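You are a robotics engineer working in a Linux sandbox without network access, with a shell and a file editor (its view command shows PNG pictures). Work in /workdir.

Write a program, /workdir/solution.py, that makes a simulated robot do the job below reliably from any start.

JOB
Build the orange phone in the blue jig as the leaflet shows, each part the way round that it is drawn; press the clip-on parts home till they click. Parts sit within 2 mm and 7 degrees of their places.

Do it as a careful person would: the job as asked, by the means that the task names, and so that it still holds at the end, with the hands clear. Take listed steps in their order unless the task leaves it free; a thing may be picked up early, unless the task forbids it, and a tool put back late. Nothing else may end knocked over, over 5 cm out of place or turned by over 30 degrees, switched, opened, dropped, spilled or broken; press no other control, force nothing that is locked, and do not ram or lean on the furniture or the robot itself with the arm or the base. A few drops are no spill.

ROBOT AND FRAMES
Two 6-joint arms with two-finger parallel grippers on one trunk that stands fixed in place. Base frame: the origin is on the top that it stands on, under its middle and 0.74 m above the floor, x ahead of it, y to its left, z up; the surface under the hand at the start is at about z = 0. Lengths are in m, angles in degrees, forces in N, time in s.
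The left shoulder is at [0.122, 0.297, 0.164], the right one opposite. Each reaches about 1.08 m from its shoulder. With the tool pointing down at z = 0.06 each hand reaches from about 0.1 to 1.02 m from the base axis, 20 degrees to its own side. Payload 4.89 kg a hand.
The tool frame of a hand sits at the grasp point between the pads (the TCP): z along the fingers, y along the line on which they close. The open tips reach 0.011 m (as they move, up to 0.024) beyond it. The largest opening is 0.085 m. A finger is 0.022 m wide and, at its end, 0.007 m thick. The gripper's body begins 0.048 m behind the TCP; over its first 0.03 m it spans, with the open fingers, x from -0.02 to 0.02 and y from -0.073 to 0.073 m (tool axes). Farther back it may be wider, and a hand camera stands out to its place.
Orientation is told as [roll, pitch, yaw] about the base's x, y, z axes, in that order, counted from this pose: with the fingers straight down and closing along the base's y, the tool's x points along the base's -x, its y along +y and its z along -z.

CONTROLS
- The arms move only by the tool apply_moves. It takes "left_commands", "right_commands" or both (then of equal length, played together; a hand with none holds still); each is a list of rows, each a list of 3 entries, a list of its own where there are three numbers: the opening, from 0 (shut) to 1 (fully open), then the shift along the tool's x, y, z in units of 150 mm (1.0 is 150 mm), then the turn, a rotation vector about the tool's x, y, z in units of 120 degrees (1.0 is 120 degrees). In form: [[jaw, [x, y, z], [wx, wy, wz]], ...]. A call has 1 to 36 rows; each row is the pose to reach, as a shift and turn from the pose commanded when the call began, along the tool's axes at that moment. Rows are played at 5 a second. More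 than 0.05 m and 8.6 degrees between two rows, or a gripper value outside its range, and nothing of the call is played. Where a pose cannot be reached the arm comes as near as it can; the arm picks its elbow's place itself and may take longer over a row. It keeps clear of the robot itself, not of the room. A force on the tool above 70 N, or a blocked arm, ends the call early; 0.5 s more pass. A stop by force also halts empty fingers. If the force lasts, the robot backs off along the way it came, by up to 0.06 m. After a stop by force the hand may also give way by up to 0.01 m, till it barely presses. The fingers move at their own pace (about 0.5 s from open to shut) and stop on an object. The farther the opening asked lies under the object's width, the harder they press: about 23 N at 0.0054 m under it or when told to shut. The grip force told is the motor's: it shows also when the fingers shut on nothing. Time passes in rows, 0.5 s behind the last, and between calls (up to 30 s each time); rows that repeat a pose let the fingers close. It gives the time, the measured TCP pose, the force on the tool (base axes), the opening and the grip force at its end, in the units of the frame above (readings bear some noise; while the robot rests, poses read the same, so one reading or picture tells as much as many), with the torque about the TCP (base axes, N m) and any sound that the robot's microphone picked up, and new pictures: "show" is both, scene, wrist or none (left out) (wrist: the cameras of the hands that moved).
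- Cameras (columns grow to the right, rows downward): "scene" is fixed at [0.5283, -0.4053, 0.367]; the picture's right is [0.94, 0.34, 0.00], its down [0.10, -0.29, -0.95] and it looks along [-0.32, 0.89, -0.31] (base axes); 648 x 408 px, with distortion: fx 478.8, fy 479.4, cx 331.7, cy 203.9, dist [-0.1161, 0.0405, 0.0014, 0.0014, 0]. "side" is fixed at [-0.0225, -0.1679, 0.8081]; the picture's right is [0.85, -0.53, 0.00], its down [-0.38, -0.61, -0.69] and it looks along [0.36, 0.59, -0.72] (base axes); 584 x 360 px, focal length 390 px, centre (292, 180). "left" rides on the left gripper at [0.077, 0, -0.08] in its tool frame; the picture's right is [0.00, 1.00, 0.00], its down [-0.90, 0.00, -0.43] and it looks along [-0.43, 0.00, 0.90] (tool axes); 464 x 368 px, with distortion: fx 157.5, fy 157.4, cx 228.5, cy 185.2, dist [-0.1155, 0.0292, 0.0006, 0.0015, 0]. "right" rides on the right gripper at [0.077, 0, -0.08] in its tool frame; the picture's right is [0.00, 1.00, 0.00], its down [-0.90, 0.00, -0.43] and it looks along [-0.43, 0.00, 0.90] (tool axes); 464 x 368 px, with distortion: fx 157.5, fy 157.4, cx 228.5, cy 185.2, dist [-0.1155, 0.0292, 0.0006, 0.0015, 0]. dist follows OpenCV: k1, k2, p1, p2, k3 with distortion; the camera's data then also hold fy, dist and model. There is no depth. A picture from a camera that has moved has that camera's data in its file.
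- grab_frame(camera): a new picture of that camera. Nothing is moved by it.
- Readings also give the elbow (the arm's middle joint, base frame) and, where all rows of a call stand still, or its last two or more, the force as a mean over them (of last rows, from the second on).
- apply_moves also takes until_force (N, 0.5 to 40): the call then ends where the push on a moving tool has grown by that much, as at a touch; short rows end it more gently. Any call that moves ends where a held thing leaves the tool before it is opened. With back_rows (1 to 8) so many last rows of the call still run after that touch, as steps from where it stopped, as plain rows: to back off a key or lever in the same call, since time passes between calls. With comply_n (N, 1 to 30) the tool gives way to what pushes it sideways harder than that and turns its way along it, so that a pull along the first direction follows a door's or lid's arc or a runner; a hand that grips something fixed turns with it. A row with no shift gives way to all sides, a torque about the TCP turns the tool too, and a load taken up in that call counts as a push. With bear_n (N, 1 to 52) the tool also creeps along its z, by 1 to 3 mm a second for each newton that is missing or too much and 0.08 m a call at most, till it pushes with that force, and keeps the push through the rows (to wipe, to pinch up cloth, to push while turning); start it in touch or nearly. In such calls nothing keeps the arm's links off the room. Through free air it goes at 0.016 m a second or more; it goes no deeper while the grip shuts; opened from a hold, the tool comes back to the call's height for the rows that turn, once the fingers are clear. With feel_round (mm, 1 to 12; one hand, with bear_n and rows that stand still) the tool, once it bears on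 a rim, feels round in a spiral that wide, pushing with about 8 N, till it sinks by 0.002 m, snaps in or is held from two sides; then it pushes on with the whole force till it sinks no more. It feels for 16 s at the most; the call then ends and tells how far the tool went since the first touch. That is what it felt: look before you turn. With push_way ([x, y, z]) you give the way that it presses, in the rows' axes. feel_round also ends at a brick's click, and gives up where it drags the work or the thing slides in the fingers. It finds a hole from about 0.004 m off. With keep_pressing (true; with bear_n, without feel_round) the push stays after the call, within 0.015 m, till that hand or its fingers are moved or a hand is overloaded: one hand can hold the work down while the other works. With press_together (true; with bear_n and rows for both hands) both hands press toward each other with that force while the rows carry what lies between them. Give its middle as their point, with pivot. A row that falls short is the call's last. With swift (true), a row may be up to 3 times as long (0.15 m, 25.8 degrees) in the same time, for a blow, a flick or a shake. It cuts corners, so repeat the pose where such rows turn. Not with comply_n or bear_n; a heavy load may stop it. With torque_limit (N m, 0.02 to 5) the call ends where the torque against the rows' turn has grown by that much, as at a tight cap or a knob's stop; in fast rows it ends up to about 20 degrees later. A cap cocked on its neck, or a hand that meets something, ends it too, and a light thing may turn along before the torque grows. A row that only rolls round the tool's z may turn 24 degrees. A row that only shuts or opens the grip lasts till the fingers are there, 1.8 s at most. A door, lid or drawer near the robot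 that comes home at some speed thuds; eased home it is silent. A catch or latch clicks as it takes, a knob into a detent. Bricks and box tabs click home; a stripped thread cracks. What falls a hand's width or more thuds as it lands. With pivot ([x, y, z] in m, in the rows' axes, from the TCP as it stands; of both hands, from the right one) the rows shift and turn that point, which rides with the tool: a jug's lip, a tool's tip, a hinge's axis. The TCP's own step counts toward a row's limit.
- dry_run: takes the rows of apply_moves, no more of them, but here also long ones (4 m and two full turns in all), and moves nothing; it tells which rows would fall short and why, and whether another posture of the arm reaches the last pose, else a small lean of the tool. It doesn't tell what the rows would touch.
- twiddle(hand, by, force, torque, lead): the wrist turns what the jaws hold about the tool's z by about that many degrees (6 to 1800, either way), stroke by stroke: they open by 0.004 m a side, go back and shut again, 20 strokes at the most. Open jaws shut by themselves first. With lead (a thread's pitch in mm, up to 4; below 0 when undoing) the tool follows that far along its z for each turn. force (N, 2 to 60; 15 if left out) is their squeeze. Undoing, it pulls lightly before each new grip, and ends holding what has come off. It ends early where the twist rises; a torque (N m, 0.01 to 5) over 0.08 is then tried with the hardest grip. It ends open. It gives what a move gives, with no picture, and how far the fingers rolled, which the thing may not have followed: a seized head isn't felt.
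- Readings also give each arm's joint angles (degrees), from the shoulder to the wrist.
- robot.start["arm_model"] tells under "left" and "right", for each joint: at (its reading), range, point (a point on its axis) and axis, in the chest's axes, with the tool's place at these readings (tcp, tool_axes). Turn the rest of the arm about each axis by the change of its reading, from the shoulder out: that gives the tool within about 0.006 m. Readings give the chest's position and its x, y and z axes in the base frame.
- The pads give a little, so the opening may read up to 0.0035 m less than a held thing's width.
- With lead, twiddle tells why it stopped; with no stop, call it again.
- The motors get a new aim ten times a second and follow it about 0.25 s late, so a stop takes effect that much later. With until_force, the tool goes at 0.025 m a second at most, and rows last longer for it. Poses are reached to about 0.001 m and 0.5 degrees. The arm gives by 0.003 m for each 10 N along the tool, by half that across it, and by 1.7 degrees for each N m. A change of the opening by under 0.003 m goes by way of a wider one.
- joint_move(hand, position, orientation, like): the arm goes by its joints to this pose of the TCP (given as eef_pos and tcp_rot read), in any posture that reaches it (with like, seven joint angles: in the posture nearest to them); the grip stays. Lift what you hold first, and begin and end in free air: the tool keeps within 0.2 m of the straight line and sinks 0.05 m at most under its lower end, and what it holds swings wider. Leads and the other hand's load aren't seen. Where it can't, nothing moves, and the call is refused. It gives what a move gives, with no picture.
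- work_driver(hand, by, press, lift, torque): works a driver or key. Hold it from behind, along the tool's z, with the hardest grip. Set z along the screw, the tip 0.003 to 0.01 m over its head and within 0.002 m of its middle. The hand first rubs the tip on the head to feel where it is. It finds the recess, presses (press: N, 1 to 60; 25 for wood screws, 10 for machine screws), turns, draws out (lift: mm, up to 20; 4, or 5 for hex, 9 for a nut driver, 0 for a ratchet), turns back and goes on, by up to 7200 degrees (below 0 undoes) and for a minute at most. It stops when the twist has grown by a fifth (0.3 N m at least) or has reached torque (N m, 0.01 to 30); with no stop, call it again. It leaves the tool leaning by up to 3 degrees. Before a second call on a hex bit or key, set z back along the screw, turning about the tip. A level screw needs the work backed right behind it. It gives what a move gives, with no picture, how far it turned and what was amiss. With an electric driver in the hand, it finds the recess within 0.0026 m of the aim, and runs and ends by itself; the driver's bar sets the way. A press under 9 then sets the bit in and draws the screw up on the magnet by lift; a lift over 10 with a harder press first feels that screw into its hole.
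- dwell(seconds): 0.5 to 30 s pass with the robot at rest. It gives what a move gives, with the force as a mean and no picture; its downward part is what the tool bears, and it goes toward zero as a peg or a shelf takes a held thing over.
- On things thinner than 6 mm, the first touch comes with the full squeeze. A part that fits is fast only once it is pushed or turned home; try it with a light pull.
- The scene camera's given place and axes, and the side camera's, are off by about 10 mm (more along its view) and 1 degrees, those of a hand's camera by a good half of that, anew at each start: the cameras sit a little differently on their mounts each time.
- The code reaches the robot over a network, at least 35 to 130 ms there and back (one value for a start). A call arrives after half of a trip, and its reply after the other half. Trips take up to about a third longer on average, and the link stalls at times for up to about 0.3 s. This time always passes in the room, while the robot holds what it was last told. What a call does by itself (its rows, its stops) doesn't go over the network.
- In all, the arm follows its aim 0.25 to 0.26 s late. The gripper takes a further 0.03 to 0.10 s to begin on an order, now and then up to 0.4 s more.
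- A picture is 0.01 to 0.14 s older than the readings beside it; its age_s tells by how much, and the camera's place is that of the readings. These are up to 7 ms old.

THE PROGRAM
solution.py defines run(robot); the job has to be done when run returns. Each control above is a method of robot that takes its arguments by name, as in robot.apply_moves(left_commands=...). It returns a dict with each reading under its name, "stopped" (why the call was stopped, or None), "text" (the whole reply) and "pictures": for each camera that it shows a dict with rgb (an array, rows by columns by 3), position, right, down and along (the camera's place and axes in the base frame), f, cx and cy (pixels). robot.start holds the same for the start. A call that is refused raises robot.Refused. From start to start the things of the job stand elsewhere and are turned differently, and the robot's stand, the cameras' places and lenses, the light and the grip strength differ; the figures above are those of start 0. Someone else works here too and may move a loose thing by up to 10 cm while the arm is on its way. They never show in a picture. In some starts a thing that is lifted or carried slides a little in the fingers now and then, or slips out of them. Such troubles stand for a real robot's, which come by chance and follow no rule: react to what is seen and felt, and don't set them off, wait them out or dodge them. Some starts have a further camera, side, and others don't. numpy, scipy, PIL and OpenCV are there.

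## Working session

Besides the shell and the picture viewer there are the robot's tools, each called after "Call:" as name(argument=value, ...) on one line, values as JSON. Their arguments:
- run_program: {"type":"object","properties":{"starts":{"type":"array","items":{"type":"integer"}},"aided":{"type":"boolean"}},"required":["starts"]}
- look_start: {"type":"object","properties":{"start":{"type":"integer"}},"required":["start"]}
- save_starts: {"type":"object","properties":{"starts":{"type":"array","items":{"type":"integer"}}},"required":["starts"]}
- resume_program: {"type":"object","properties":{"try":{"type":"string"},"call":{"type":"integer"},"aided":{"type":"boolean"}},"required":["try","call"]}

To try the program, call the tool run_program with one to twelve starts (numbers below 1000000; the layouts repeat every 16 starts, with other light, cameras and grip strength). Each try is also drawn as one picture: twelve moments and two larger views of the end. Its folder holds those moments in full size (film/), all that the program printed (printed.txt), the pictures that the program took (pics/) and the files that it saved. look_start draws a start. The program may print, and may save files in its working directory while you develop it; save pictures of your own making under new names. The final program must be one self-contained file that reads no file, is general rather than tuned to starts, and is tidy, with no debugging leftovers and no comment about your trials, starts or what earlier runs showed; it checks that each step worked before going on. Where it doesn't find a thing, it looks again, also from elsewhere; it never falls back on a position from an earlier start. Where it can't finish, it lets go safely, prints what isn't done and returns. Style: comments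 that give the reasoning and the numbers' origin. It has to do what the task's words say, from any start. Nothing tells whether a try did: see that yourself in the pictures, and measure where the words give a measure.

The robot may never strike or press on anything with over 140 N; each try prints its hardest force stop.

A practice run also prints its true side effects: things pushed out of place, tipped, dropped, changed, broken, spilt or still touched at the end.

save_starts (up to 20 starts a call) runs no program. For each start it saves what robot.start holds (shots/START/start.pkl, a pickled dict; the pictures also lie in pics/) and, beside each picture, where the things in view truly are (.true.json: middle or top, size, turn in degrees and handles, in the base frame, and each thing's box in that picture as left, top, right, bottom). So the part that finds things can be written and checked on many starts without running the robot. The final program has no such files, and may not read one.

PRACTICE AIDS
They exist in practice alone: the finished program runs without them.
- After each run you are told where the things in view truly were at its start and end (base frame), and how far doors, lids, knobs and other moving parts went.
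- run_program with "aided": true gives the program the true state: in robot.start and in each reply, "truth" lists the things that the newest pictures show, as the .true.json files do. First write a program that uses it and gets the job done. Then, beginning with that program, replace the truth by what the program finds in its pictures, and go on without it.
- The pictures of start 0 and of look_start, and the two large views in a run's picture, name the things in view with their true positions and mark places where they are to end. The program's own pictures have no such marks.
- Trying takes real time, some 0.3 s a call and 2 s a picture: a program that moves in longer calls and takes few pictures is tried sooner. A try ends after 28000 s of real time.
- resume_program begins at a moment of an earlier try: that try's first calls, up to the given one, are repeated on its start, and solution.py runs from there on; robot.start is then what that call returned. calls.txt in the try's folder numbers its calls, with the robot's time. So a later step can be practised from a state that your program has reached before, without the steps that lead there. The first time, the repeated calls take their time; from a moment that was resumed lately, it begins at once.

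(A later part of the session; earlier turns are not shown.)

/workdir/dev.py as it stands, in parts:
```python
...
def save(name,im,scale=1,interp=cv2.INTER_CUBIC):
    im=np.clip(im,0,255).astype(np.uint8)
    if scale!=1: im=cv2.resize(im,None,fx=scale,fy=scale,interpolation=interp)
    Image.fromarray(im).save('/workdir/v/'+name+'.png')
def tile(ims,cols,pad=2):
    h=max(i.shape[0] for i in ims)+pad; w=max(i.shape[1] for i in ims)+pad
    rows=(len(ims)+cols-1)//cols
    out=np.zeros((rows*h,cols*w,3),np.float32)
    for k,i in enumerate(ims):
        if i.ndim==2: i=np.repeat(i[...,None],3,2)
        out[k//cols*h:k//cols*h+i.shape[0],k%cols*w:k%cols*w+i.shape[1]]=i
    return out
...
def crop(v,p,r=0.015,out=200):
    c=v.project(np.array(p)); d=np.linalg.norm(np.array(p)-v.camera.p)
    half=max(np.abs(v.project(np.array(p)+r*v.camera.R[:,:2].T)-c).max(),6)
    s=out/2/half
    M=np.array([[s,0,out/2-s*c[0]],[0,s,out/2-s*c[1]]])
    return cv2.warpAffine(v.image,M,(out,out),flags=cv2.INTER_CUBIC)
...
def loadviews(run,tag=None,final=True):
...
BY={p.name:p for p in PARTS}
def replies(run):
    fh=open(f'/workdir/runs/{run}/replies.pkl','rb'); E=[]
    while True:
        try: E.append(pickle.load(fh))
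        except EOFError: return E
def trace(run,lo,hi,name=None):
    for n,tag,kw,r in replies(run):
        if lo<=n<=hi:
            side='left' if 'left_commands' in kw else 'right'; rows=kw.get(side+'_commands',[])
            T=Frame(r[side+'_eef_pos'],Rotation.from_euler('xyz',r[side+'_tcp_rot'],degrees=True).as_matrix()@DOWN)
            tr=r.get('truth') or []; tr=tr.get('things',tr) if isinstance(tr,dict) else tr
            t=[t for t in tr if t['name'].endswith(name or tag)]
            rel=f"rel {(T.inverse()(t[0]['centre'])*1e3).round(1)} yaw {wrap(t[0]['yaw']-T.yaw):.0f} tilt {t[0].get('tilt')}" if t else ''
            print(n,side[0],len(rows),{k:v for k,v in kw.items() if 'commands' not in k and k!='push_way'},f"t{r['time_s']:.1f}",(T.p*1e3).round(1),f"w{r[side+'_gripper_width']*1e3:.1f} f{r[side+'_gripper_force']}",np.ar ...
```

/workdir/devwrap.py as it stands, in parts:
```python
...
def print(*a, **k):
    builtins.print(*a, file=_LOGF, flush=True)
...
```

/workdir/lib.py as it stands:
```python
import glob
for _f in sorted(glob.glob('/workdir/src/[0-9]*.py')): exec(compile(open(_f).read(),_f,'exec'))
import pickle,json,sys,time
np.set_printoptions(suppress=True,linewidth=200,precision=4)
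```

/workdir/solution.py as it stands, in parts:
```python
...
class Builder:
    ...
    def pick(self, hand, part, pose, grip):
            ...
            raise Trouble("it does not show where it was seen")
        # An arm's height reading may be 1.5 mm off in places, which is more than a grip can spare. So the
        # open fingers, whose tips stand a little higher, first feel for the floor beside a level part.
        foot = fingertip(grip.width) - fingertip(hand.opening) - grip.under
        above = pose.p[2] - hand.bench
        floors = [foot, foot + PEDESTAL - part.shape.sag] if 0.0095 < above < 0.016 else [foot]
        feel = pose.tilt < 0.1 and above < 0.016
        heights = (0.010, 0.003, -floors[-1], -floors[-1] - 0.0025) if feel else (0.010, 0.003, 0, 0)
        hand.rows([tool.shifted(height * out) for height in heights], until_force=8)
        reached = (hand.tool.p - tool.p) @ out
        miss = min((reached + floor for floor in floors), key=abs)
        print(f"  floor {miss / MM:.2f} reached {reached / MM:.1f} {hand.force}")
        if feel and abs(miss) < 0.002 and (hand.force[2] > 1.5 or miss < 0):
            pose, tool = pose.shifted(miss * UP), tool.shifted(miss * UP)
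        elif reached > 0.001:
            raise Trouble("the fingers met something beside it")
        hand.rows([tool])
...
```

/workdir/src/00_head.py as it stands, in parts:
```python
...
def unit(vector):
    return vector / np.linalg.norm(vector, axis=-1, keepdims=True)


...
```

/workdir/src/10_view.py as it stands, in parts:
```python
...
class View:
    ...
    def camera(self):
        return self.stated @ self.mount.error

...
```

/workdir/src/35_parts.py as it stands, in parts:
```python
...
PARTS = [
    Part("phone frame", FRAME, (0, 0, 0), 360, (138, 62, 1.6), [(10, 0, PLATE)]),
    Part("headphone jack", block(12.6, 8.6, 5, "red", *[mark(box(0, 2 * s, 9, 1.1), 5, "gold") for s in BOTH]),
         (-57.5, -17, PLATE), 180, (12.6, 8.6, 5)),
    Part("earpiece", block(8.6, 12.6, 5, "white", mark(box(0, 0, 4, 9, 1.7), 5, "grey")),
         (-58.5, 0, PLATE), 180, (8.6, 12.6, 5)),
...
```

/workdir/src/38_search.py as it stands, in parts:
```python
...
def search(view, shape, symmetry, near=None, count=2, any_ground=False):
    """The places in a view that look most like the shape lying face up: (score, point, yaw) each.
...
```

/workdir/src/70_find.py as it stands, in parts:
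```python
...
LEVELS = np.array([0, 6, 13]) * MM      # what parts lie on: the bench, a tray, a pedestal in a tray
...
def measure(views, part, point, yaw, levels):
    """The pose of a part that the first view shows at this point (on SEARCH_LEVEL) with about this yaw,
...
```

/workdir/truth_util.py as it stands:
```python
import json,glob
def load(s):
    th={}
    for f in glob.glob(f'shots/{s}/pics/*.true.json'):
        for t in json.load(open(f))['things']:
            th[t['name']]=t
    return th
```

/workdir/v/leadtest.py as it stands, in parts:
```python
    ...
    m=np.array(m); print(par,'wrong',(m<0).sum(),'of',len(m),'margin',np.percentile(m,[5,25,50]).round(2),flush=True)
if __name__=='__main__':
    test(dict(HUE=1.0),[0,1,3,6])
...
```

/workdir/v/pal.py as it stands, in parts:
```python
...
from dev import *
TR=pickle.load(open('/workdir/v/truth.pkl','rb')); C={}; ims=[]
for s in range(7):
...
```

View /workdir/runs/026_start9/film.png

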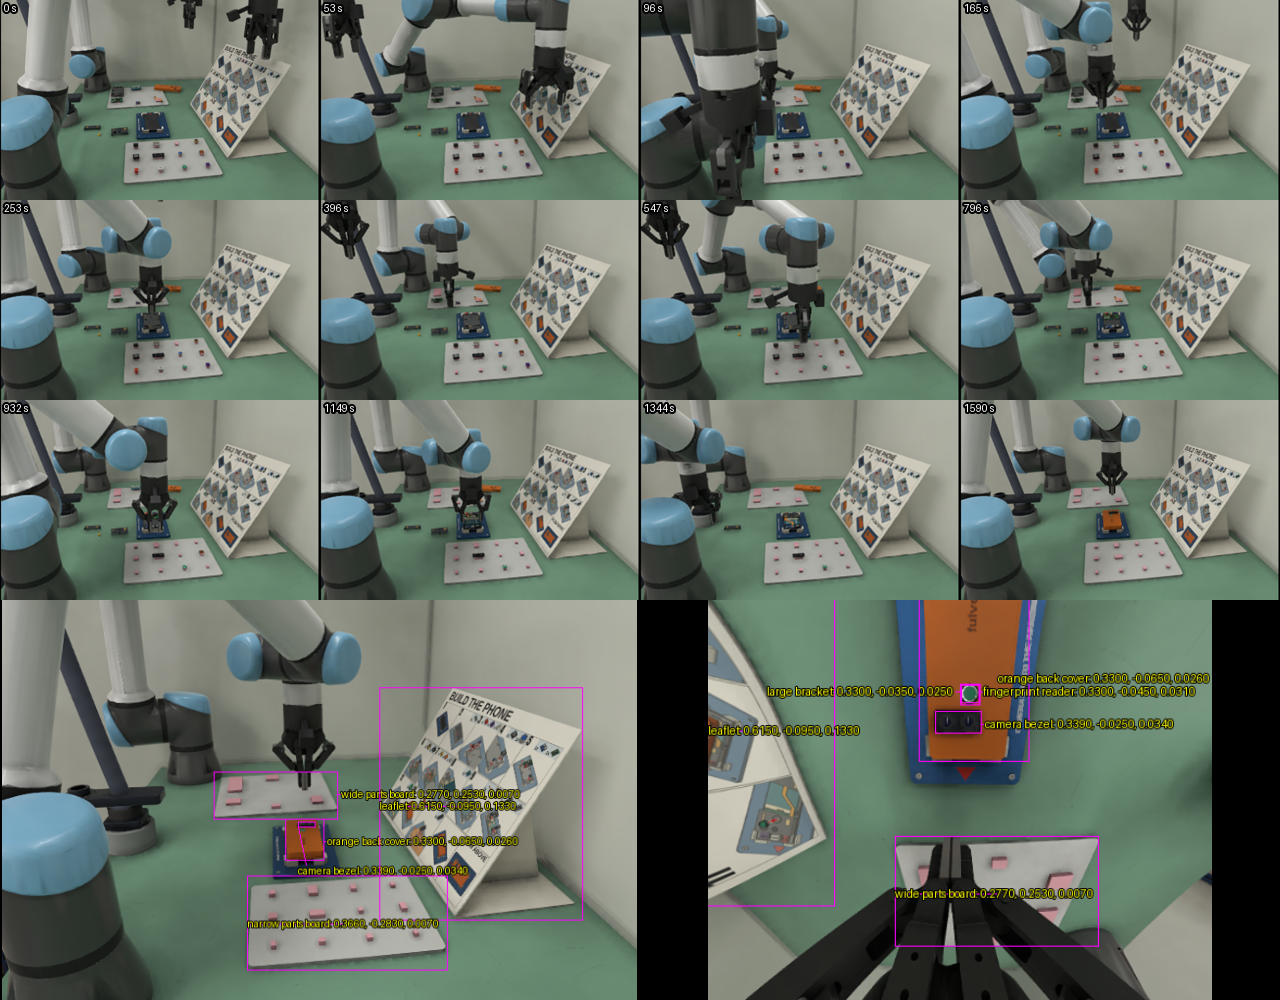

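```bash
cd /workdir; sed -n '/== link strip/,$p' runs/026_start9/log.txt | cut -c1-170; echo; grep "T in hand" runs/026_start9/log.txt | paste - - | tr -s ' ' | cut -c1-120 | head -16
```

```text
== link strip: call 879 t 1268 cpu 117
  hit 0.71 at [ 0.216 -0.108] rivals [('small bracket', 0.35)]
  seen [ 216.  -108.9   -0.1] 95.7 tilt 0.0 agreed 0.87
  hover [-0.579  0.286  0.   ] expl 0.70
  floor -0.24 reached -4.5 [-0.2 -1.3  5.1]
  grip c90 l0 d 6.0 short 0.0 right: w -0.0 f 14.6 [ 0.02 -0.25 -0.16]
  in hand [-0.409  0.2    0.362] [-0.3  0.1  0.1] expl 0.78 w -0.0 f 14.0
  in hand [-0.32   0.04   0.276] [-0.8 -1.2 -0.1] expl 0.47 w -0.0 f 13.8
   >> 911 heard: snap
  down [ 0.297  0.156 -0.113] [-0.37 -0.31  1.47] ['snap']
  placed [0.011 0.08 ] 0.3 expl 0.61; phone [ 0.201 -0.176] -0.00 expl 0.69 ['snap']
  press 1N:0.53['snap'] 5N:0.53['snap']
  placed [-0.071  0.013] 0.2 expl 0.58; phone [ 0.142 -0.132] -0.06 expl 0.68 ['snap']
== large bracket: call 925 t 1333 cpu 122
  hit 0.76 at [ 0.116 -0.069] rivals []
  seen [115.5 -69.1   0.1] 90.5 tilt 0.0 agreed 0.92
  hover [-0.264  0.621  0.   ] expl 0.80
  floor -0.48 reached -4.8 [-0.7 -2.   7.5]
  grip c90 l12 d 6.0 short 0.0 right: w 0.5 f 14.0 [ 0.24  0.17 -0.2 ]
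  in hand [-0.658  0.058  1.11 ] [0.7 1.8 0.4] expl 0.87 w 0.5 f 13.9
  in hand [-0.627  0.055  1.286] [-0.6  0.3 -0.4] expl 0.70 w 0.5 f 14.0
   >> 972 heard: snap
  down [-0.42  -0.095 -0.484] [-0.92 -0.16  2.37] ['snap']
  placed [-0.382 -0.056] -0.3 expl 0.76; phone [ 0.392 -0.09 ] 0.00 expl 0.77 ['snap']
  press 2N:0.23['snap'] 4N:0.23['snap']
  placed [-0.579 -0.019] -0.3 expl 0.78; phone [ 0.467 -0.173] 0.02 expl 0.77 ['snap']
== small bracket: call 987 t 1406 cpu 127
  hit 0.81 at [ 0.398 -0.344] rivals []
  seen [ 397.1 -344.2   12.8] 0.0 tilt 0.0 agreed 0.66
  hover [0.037 0.177 0.   ] expl 0.68
  floor -0.16 reached -7.7 [0.1 0.5 1.5]
  grip c90 l0 d 3.6 short 1.2 right: w 0.2 f 11.7 [-0.28  0.08  0.17]
  in hand [ 0.167 -0.     0.   ] [ 0.  0. -0.] expl 0.82 w 0.2 f 14.2
      T in hand [-0.2  0.4  2.2] yaw 0 tilt 1
  in hand [0.279 0.    0.   ] [-0.  0. -0.] expl 0.69 w 0.2 f 14.4
      T in hand [-0.6  0.5  2.8] yaw -0 tilt 0
  down [-0.403  0.156  1.506] [-0.26 -0.12  1.47] []
  placed [0.131 0.032] -0.0 expl 0.93; phone [0.236 0.098] -0.01 expl 0.69 []
      T placed [ 0.6  0.  -1.1] yaw -2 tilt 0 size [0.012, 0.012, 0.004]
  press 1N:0.01 4N:0.01 9N:-0.09 16N:-0.39 28N:-0.49
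  placed [ 0.249 -0.018] -0.0 expl 0.90; phone [0.314 0.003] -0.09 expl 0.69 []
      T placed [ 0.6  0.  -1.1] yaw -2 tilt 0 size [0.012, 0.012, 0.004]
== fingerprint reader: call 1036 t 1469 cpu 132
  hit 0.67 at [0.44  0.339] rivals []
  seen [439.8 336.5   4.3] 165.8 tilt 3.3 agreed 0.67
  hover [-0.104 -0.495 -0.   ] expl 0.68
  floor 8.98 reached -0.3 [-0.6 -0.7 -0.2]
  grip c270 l0 d 6.0 short 0.0 right: w 0.0 f 13.5 [-0.19  0.52  0.34]
  in hand [ 0.106 -0.178 -0.089] [-0.1  0.3 -0.5] expl 0.46 w 0.0 f 14.4
  in hand [ 1.158 -0.323  0.5  ] [-0.3  0.5 -0.5] expl 0.39 w 0.0 f 14.0
  down [-0.537  0.811  1.933] [-0.5  -0.61  2.36] []
  placed [-0.132  0.059] -0.1 expl 0.44; phone [-0.552  0.743] -0.35 expl 0.54 []
   >> 1080 heard: snap
  press 1N:1.96 4N:0.86['snap']
  placed [-0.104  0.041] -0.1 expl 0.46; phone [-0.039  0.179] -0.43 expl 0.66 ['snap']
== back cover: call 1083 t 1539 cpu 138
  hit 0.32 at [ 0.335 -0.283] rivals []
  seen [ 334.9 -283.1   12.6] 90.4 tilt 0.0 agreed 0.59
  hover [ 0.351 -0.021  0.   ] expl 0.87
  floor -0.07 reached -8.0 [-0.4  0.1  2.1]
  grip c270 l0 d 3.6 short 1.1 right: w 0.5 f 14.3 [ 0.07  0.04 -0.18]
  in hand [-0.46  0.   -0.  ] [ 0. -0.  0.] expl 0.80 w 0.5 f 13.7
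  in hand [-0.363 -0.    -0.   ] [-0.  0. -0.] expl 0.36 w 0.5 f 14.0
  down [ 0.048 -0.03   1.623] [-0.28 -0.02  1.33] []
  placed [ 0.928 -0.762] 0.0 expl 0.31; phone [0.191 0.061] -0.34 expl 0.69 []
   >> 1115 heard: snap
  press 1N:1.05['snap'] 5N:0.95['snap']
  placed [ 0.627 -0.257] 2.3 expl 0.20; phone [0.344 0.164] -0.35 expl 0.66 ['snap']
== camera cover: call 1119 t 1590 cpu 143
NOT DONE []

 T in hand [-0.1 0.3 4.2] yaw 0 tilt 0	 T in hand [0. 0.6 4.4] yaw -0 tilt 0
 T in hand [ 0.8 -0.7 3.2] yaw -0 tilt 0	 T in hand [ 1. -1.2 3.5] yaw -1 tilt 1
 T in hand [ 0.4 -0. 4.5] yaw -0 tilt 0	 T in hand [ 0.5 -0.1 4.1] yaw -0 tilt 0
 T in hand [ 0.7 -0.2 4.4] yaw -0 tilt 0	 T in hand [ 0.8 -1.2 4.1] yaw -0 tilt 0
 T in hand [ 0.8 -1.1 3.9] yaw -0 tilt 0	 T in hand [ 0.8 -0.5 3.1] yaw -0 tilt 0
 T in hand [ 0.4 -1.1 3.8] yaw -0 tilt 0	 T in hand [ 0.3 -1. 3. ] yaw 0 tilt 0
 T in hand [-0.4 -0. 3. ] yaw 0 tilt 1	 T in hand [ 0.2 -0.1 2.6] yaw -0 tilt 1
 T in hand [-0. 0.4 3.3] yaw -1 tilt 0	 T in hand [-0.1 -0. 3.3] yaw -0 tilt 0
 T in hand [-0.6 -1. 3.9] yaw 0 tilt 2	 T in hand [-0.7 -0.7 4.3] yaw -0 tilt 2
 T in hand [-0.1 -0.4 3.4] yaw -1 tilt 2	 T in hand [-0.5 -0.1 3.8] yaw -0 tilt 2
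 T in hand [-0.6 0.7 5.1] yaw 0 tilt 1	 T in hand [-0.3 -0.1 4.9] yaw -0 tilt 1
 T in hand [-0.4 -0.1 2.5] yaw -1 tilt 0	 T in hand [-0.5 0.3 2.2] yaw -0 tilt 1
 T in hand [-0.8 0.7 3.7] yaw -0 tilt 0	 T in hand [0.1 0. 3.3] yaw -0 tilt 0
 T in hand [-0.2 0.3 3.4] yaw -0 tilt 0	 T in hand [-0.9 -0.2 3.4] yaw -0 tilt 0
 T in hand [0.1 0.1 1.9] yaw 0 tilt 3	 T in hand [-0. 0.2 1.6] yaw 1 tilt 3
 T in hand [-0.2 0.4 2.2] yaw 0 tilt 1	 T in hand [-0.6 0.5 2.8] yaw -0 tilt 0
```

```bash
cd /workdir; sed -n '/== vibration/,/== loudsp/p' runs/026_start1/log.txt | cut -c1-170;  sed -n '/== port board/,/== main camera/p' runs/026_start1/log.txt | grep -v "in hand" | cut -c1-170; sed -n '/== finger/,$p' runs/026_start1/log.txt | cut -c1-170; grep "grip c" runs/026_start1/log.txt | cut -c1-70
```

```text
== vibration motor: call 269 t 457 cpu 50
  hit 0.54 at [ 0.217 -0.138] rivals [('main camera', 0.82)]
  hit 0.61 at [ 0.217 -0.136] rivals [('main camera', 0.47)]
  seen [ 216.4 -137.4    8.7] 18.8 tilt 0.0 agreed 0.29
  hover [-0.487  1.756  0.   ] expl 0.17
  floor -2.90 reached -4.6 [ 0.9 -0.5  0.3]
  grip c180 l0 d 3.6 short 0.6 right: w -2.6 f 8.0 [-0.09 -0.23 -0.11]
  loudspeaker: the fingers stand 14.0 mm apart instead of 16.6
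  hit 0.59 at [ 0.217 -0.138] rivals [('main camera', 0.77)]
  hit 0.53 at [ 0.217 -0.136] rivals [('main camera', 0.53)]
  seen [ 216.8 -136.5    8.2] 19.9 tilt 0.0 agreed 0.29
  hover [2.358 0.958 0.   ] expl 0.36
  floor -2.22 reached -3.9 [-0.7  0.1  0. ]
  grip c90 l0 d 3.6 short 0.6 right: w -2.7 f 8.2 [0.02 0.   0.11]
  loudspeaker: the fingers stand 13.9 mm apart instead of 16.6
  hit 0.55 at [ 0.217 -0.138] rivals [('main camera', 0.78)]
  hit 0.58 at [ 0.216 -0.138] rivals [('main camera', 0.55)]
  seen [ 210.6 -140.2   -2.2] 19.8 tilt 0.0 agreed 0.35
  hover [-1.443 -2.354  0.   ] expl 0.65
  floor 7.71 reached 6.1 [ 0.1 -0.3  1.2]
  loudspeaker: the fingers met something beside it
  hit 0.55 at [ 0.217 -0.138] rivals [('main camera', 0.79)]
  hit 0.56 at [ 0.216 -0.136] rivals [('main camera', 0.52)]
  seen [ 215.4 -130.9   -0.5] 19.6 tilt 0.0 agreed 0.33
  hover [-2.068  0.301  0.   ] expl 0.54
  floor 6.25 reached 4.6 [0.3 0.3 1.2]
  loudspeaker: the fingers met something beside it
== loudspeaker: call 319 t 546 cpu 71
== port board: call 405 t 661 cpu 80
  hit 0.75 at [ 0.394 -0.08 ] rivals []
  seen [393.6 -79.5  13.1] 21.5 tilt 0.0 agreed 0.79
  hover [0.285 0.274 0.   ] expl 0.82
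  floor -0.56 reached -8.3 [-0.2 -1.1  0.5]
  grip c0 l0 d 3.6 short 1.2 right: w 0.7 f 16.8 [-0.15 -0.02 -0.03]
  down [-0.063  0.115  0.967] [-0.27 -0.34  1.21] []
  placed [0.284 0.118] 0.3 expl 0.87; phone [-0.128  0.482] 0.17 expl 0.74 []
      T placed [0.  1.  0.8] yaw 0 tilt 0 size [0.011, 0.011, 0.006]
   >> 433 heard: snap
  press 1N:0.07['snap'] 4N:-0.03['snap']
  placed [0.173 0.164] 0.0 expl 0.83; phone [-0.18   0.071] 0.21 expl 0.76 ['snap']
      T placed [ 0.   1.  -1.2] yaw 0 tilt 0 size [0.011, 0.011, 0.006]
== wide camera: call 437 t 708 cpu 85
  hit 0.49 at [ 0.286 -0.182] rivals [('camera cover', 0.47)]
  seen [ 286.6 -180.4   12.7] 16.2 tilt 0.0 agreed 0.32
  hover [-0.428  0.204  0.   ] expl 0.54
  floor -0.32 reached -8.2 [ 0.5 -0.5  0.7]
  grip c180 l0 d 3.6 short 1.5 right: w 1.4 f 18.0 [-0.2   0.23 -0.07]
  down [0.082 0.404 1.521] [-0.19  0.02  1.16] []
  placed [0.356 0.252] -1.3 expl 0.15; phone [-0.277  0.605] 0.20 expl 0.68 []
      T placed [ 262.  -128.5  -10.2] yaw 20 tilt 0 size [0.014, 0.014, 0.006]
  press 1N:0.43 4N:0.13 8N:-0.27 14N:-4.17 28N:-4.37
  placed [ 0.004 -0.218] 0.0 expl 0.17; phone [-0.287 -0.265] 0.36 expl 0.71 []
      T placed [ 262.  -128.5  -10.2] yaw 20 tilt 0 size [0.014, 0.014, 0.006]
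== main camera: call 483 t 786 cpu 93
== fingerprint reader: call 831 t 1280 cpu 132
  hit 0.74 at [0.478 0.445] rivals []
  seen [476.2 445.3   4.7] 90.2 tilt 5.9 agreed 0.71
  hover [-0.237 -0.195  0.   ] expl 0.62
  floor 9.38 reached 0.2 [ 0.  -0.1  0. ]
  grip c90 l0 d 6.0 short 0.0 left: w -0.1 f 17.0 [-0.34 -0.03  0.46]
  in hand [ 0.125 -0.019  0.171] [-1.5 -0.2 -0.1] expl 0.60 w -0.1 f 16.5
  in hand [-0.129  0.146 -2.285] [-0.2 -0.  -0.2] expl 0.49 w -0.1 f 16.8
  down [ 0.115 -0.261  4.748] [-0.01  0.01  2.13] []
  placed [-0.113 -0.008] -0.0 expl 0.44; phone [-0.492 -0.177] -0.17 expl 0.52 []
   >> 873 heard: snap
  press 1N:2.07 3N:0.97['snap']
  placed [-0.085  0.024] -0.1 expl 0.49; phone [0.09 0.14] -0.17 expl 0.63 ['snap']
== back cover: call 876 t 1346 cpu 137
   >> 919 left hand out of reach, approached as far as the arm can: row 22 (row 22: the arm would meet the robot's body; short by 0.012 m and 1.0 degrees)
  looking from elsewhere: the left arm fell short of [0.222 0.539 0.104]
   >> 920 left hand out of reach, approached as far as the arm can: row 1 (row 1: the arm would meet the robot's body; short by 0.011 m and 1.0 degrees)
  looking from elsewhere: the left arm fell short of [0.222 0.539 0.104]
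  hit 0.27 at [ 0.216 -0.133] rivals [('loudspeaker', 0.64)]
  the camera cover is not to be found
== camera cover: call 977 t 1536 cpu 159
NOT DONE ['loudspeaker', 'camera cover']
  grip c90 l0 d 6.0 short 0.0 right: w 0.1 f 16.9 [-0.07  0.03  0.38]
  grip c90 l0 d 3.6 short 0.6 right: w 0.0 f 22.5 [ 0.26 -0.32  0.09]
  grip c0 l0 d 3.6 short 0.6 right: w 0.4 f 21.0 [-0.14  0.07 -0.22]
  grip c180 l0 d 3.6 short 0.9 right: w 0.3 f 19.3 [ 0.12 -0.26 -0.29]
  grip c180 l0 d 3.6 short 1.1 right: w 0.2 f 16.5 [-0.17  0.1   0.14]
  grip c180 l0 d 3.6 short 0.6 right: w -2.6 f 8.0 [-0.09 -0.23 -0.11]
  grip c90 l0 d 3.6 short 0.6 right: w -2.7 f 8.2 [0.02 0.   0.11]
  grip c270 l0 d 3.6 short 0.8 right: w 0.0 f 18.8 [0.15 0.26 0.14]
  grip c0 l-12 d 3.6 short 0.8 right: w 0.2 f 17.4 [ 0.17  0.09 -0.08]
  grip c0 l0 d 3.6 short 1.2 right: w 0.7 f 16.8 [-0.15 -0.02 -0.03]
  grip c180 l0 d 3.6 short 1.5 right: w 1.4 f 18.0 [-0.2   0.23 -0.07]
  grip c90 l0 d 3.6 short 1.5 right: w 0.6 f 20.3 [ 0.1  -0.07  0.26]
  grip c180 l0 d 3.3 short 1.3 right: w -0.0 f 18.5 [0.21 0.01 0.17]
  grip c180 l-32 d 3.6 short 0.3 right: w 0.2 f 18.5 [-0.08 -0.17  0.4
  grip c270 l0 d 3.6 short 0.0 left: w 0.6 f 16.5 [-0.15 -0.13  0.32]
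  grip c180 l0 d 3.6 short 4.1 left: w 0.6 f 19.3 [0.27 0.13 0.08]
  grip c270 l0 d 6.0 short 0.0 left: w 0.1 f 17.5 [-0.09  0.07  0.12]
  grip c90 l0 d 6.0 short 0.0 right: w -0.1 f 16.7 [ 0.21 -0.02  0.16]
  grip c90 l0 d 3.4 short 1.0 right: w 0.5 f 15.0 [-0.1  -0.06  0.31]
  grip c90 l0 d 6.0 short 0.0 left: w -0.1 f 17.0 [-0.34 -0.03  0.46]
```

```bash
cd /workdir; grep -h "seen" runs/026_start9/log.txt | awk '{print $NF}' | tr '\n' ' '; echo; python3 - <<'E'
from dev import *
import truth_util
T={}
for s in range(16):
    th=truth_util.load(s); d={}
    for p in PARTS:
        key='camera bezel' if p.name=='camera cover' else p.name
        m=[t for n,t in th.items() if n.endswith(key)]
        if m: d[p.name]=m[0]
    T[s]=d
    print(s,[p.name for p in PARTS if p.name not in d],[n for n in th if 'jig' in n])
print(T[0]['back cover'])
pickle.dump(T,open('v/layouts.pkl','wb'))
E
```

```text
0.76 0.82 0.86 0.70 0.73 0.92 0.78 0.81 0.83 0.73 0.78 seen 0.67 0.89 0.47 0.61 0.87 0.61 0.87 0.92 0.66 0.67 0.59 
0 ['large bracket', 'small bracket', 'back cover', 'camera cover'] []
1 ['large bracket', 'small bracket', 'back cover', 'camera cover'] []
2 ['large bracket', 'small bracket', 'back cover', 'camera cover'] []
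3 ['large bracket', 'small bracket', 'back cover', 'camera cover'] []
4 ['card reader', 'small bracket', 'back cover', 'camera cover'] []
5 ['large bracket', 'small bracket', 'back cover', 'camera cover'] []
6 ['large bracket', 'small bracket', 'back cover', 'camera cover'] []
7 ['large bracket', 'small bracket', 'back cover', 'camera cover'] []
8 ['large bracket', 'small bracket', 'back cover', 'camera cover'] []
9 ['large bracket', 'small bracket', 'back cover', 'camera cover'] []
10 ['large bracket', 'small bracket', 'back cover', 'camera cover'] []
11 ['large bracket', 'small bracket', 'back cover', 'camera cover'] []
12 ['large bracket', 'small bracket', 'back cover', 'camera cover'] []
13 ['large bracket', 'small bracket', 'back cover', 'camera cover'] []
14 ['large bracket', 'small bracket', 'back cover', 'camera cover'] []
15 ['card reader', 'small bracket', 'back cover', 'camera cover'] []Traceback (most recent call last):
  File "<stdin>", line 12, in <module>
KeyError: 'back cover'
```

```bash
cd /workdir; for r in 026_start1 026_start9 025_start9; do stat -c '%w %y %n' runs/$r/log.txt runs/$r/solution.py; done; ls runs/026_start9/pics | wc -l; du -sh runs; df -h /workdir | tail -1; python3 - <<'E'
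from dev import *
from collections import Counter
R=replies('026_start9'); c=Counter(); t=Counter(); last=0
for n,tag,kw,r in R:
    rows=kw.get('left_commands') or kw.get('right_commands')
    k='look' if 'show' in kw else 'bear' if 'bear_n' in kw else 'until' if 'until_force' in kw else 'one' if len(rows)==1 else 'move'
    c[k]+=1; t[k]+=r['time_s']-last; last=r['time_s']
print(c,{k:round(v) for k,v in t.items()})
TR=pickle.load(open('v/truth.pkl','rb')); print(TR[0].keys())
E
```

```text
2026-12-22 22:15:41.745730144 +0000 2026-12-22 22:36:54.417776659 +0000 runs/026_start1/log.txt
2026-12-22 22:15:40.897730113 +0000 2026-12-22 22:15:40.902917675 +0000 runs/026_start1/solution.py
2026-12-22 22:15:42.273730164 +0000 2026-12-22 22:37:53.485778818 +0000 runs/026_start9/log.txt
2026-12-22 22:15:41.341730130 +0000 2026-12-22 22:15:41.347267298 +0000 runs/026_start9/solution.py
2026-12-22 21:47:31.249668358 +0000 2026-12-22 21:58:37.818022936 +0000 runs/025_start9/log.txt
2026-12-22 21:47:30.305668324 +0000 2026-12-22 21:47:30.310761742 +0000 runs/025_start9/solution.py
384
895M	runs
/dev/vda        252G  2.4G   79G   3% /
Counter({'one': 478, 'move': 353, 'look': 188, 'bear': 79, 'until': 21}) {'move': 749, 'look': 151, 'one': 448, 'bear': 201, 'until': 41}
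dict_keys(['phone frame', 'headphone jack', 'earpiece', 'selfie camera', 'vibration motor', 'loudspeaker', 'main board', 'port board', 'wide camera', 'main camera', 'square shield', 'card reader', 'copper shield', 'battery', 'link strip', 'large bracket', 'small bracket', 'fingerprint reader', 'back cover', 'camera cover'])
```

```bash
cd /workdir; for s in 0 1 2 3 4 5 6 7; do stat -c '%w %y %n' runs/022_start$s/views.pkl | cut -c12-19,47-56,72-; done; python3 - <<'E'
from dev import *
import truth_util
T={}
for s in range(16):
    th=truth_util.load(s); d={}
    for p in PARTS:
        m=[t for n,t in th.items() if n.endswith(p.name)]
        if m: d[p.name]=(np.array(m[0]['centre']),m[0]['yaw'])
    d['camera cover']=((d['loudspeaker'][0]+d['vibration motor'][0])/2,d['headphone jack'][1])
    T[s]=d
print(m[:1] or list(th.values())[0])
pickle.dump(T,open('v/layouts.pkl','wb'))
E
```

```text
19:11:21 19:13:36. runs/022_start0/views.pkl
19:11:21 19:13:35. runs/022_start1/views.pkl
19:11:29 19:13:44. runs/022_start2/views.pkl
19:11:30 19:13:52. runs/022_start3/views.pkl
19:11:21 19:13:16. runs/022_start4/views.pkl
19:11:30 19:13:39. runs/022_start5/views.pkl
19:11:29 19:13:43. runs/022_start6/views.pkl
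19:11:21 19:12:29. runs/022_start7/views.pkl
{'name': 'phone frame', 'centre': [0.239, 0.245, 0.017], 'size': [0.138, 0.062, 0.008], 'yaw': -84.0, 'tilt': 0, 'foot_top_z': [0.013, 0.021], 'box': [281, -4, 353, 10]}
```

```bash
cd /workdir; cat > v/confuse.py <<'E'
import sys; sys.path.insert(0,'/workdir')
from dev import *
L=pickle.load(open('/workdir/v/layouts.pkl','rb'))
def pairs(run):
    """(true name, [above, slanted]) for inspections that were aimed at a part still in its first place"""
    s=int(run.split('start')[1])%16; V=[v for v in loadviews(run) if 'inspect' in v.by]; out=[]
    order=[p.name for p in PARTS]
    for a,b in zip(V,V[1:]):
        if a.tag!=b.tag or b.time-a.time>6: continue
        for n,(c,yaw) in L[s].items():
            if order.index(n)>=order.index(a.tag) and unit(a.camera.p-c)[2]>0.96 and 0.8<unit(b.camera.p-c)[2]<0.93 and sum(o[0]==n for o in out)<2: out.append((n,[a,b],c))
    return out
def one(arg):
    run,names=arg; cv2.setNumThreads(1); lines=[]
    for n,views,c in pairs(run):
        if n not in names: continue
        line=f'{run[:11]} {n[:12]:12s}'
        for m in names:
            p=BY[m]; h=[search(v,p.shape,p.symmetry,c,1) for v in views]
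            sc=[x[0][0] if x else 0 for x in h]; k=int(np.argmax(sc)) if sc[0]<0.25 else 0
            ag=measure(views[::1-2*k],p,*h[k][0][1:],LEVELS)[1] if max(sc)>0.2 else 0
            line+=f' |{"*" if m==n else " "}{sc[0]:.2f} {sc[1]:.2f} {ag:.2f}'
        lines.append(line)
    return lines
if __name__=='__main__':
    from multiprocessing import Pool
    names=['loudspeaker','main camera','camera cover','selfie camera']
    for r in Pool(2).map(one,[(r,names) for r in sys.argv[1:]]): print('\n'.join(r))
E
python3 v/confuse.py 026_start1 026_start9 023_start1 023_start9; python3 - <<'E'
import sys; sys.path.insert(0,'/workdir/v')
from confuse import *
ims=[]
for run in ('026_start1','026_start9'):
    seen=set()
    for n,views,c in pairs(run):
        if n in ('loudspeaker','main camera','camera cover') and n not in seen:
            seen.add(n); ims+=[np.clip(crop(v,c,0.02,220)*1.6,0,255) for v in views]
save('a',tile(ims,6))
E
```

```text
026_start1 selfie camer | 0.00 0.00 0.00 | 0.18 0.20 0.37 | 0.00 0.00 0.00 |*0.75 0.33 0.65
026_start1 main camera  | 0.56 0.59 0.38 |*0.81 0.48 0.83 | 0.00 0.24 0.22 | 0.00 0.00 0.00
026_start1 main camera  | 0.56 0.54 0.45 |*0.80 0.55 0.84 | 0.00 0.29 0.25 | 0.00 0.00 0.00
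026_start1 camera cover | 0.17 0.49 0.33 | 0.54 0.47 0.32 |*0.46 0.59 0.60 | 0.00 0.00 0.00
026_start1 camera cover | 0.00 0.00 0.00 | 0.00 0.00 0.00 |*0.00 0.00 0.00 | 0.00 0.00 0.00
026_start9 selfie camer | 0.00 0.00 0.00 | 0.09 0.08 0.00 | 0.00 0.00 0.00 |*0.73 0.46 0.70
026_start9 main camera  | 0.47 0.60 0.35 |*0.59 0.61 0.75 | 0.00 0.18 0.00 | 0.00 0.00 0.00
026_start9 loudspeaker  |*0.79 0.47 0.92 | 0.00 0.19 0.00 | 0.00 0.00 0.00 | 0.00 0.00 0.00
026_start9 main camera  | 0.56 0.43 0.34 |*0.71 0.37 0.73 | 0.00 0.27 0.30 | 0.00 0.00 0.00
026_start9 camera cover | 0.13 0.49 0.33 | 0.42 0.51 0.34 |*0.32 0.66 0.59 | 0.00 0.00 0.00
023_start1 selfie camer | 0.00 0.00 0.00 | 0.19 0.22 0.37 | 0.00 0.00 0.00 |*0.75 0.38 0.67
023_start1 main camera  | 0.56 0.58 0.35 |*0.73 0.46 0.78 | 0.00 0.24 0.19 | 0.00 0.00 0.00
023_start1 main camera  | 0.44 0.54 0.37 |*0.80 0.64 0.89 | 0.00 0.15 0.00 | 0.00 0.00 0.00
023_start1 loudspeaker  |*0.73 0.45 0.89 | 0.00 0.25 0.11 | 0.00 0.04 0.00 | 0.00 0.00 0.00
023_start9 selfie camer | 0.00 0.00 0.00 | 0.12 0.09 0.00 | 0.00 0.00 0.00 |*0.73 0.38 0.75
023_start9 main camera  | 0.50 0.61 0.35 |*0.73 0.66 0.83 | 0.00 0.18 0.00 | 0.00 0.00 0.00
023_start9 loudspeaker  |*0.77 0.50 0.94 | 0.00 0.16 0.00 | 0.00 0.01 0.00 | 0.00 0.00 0.00
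```

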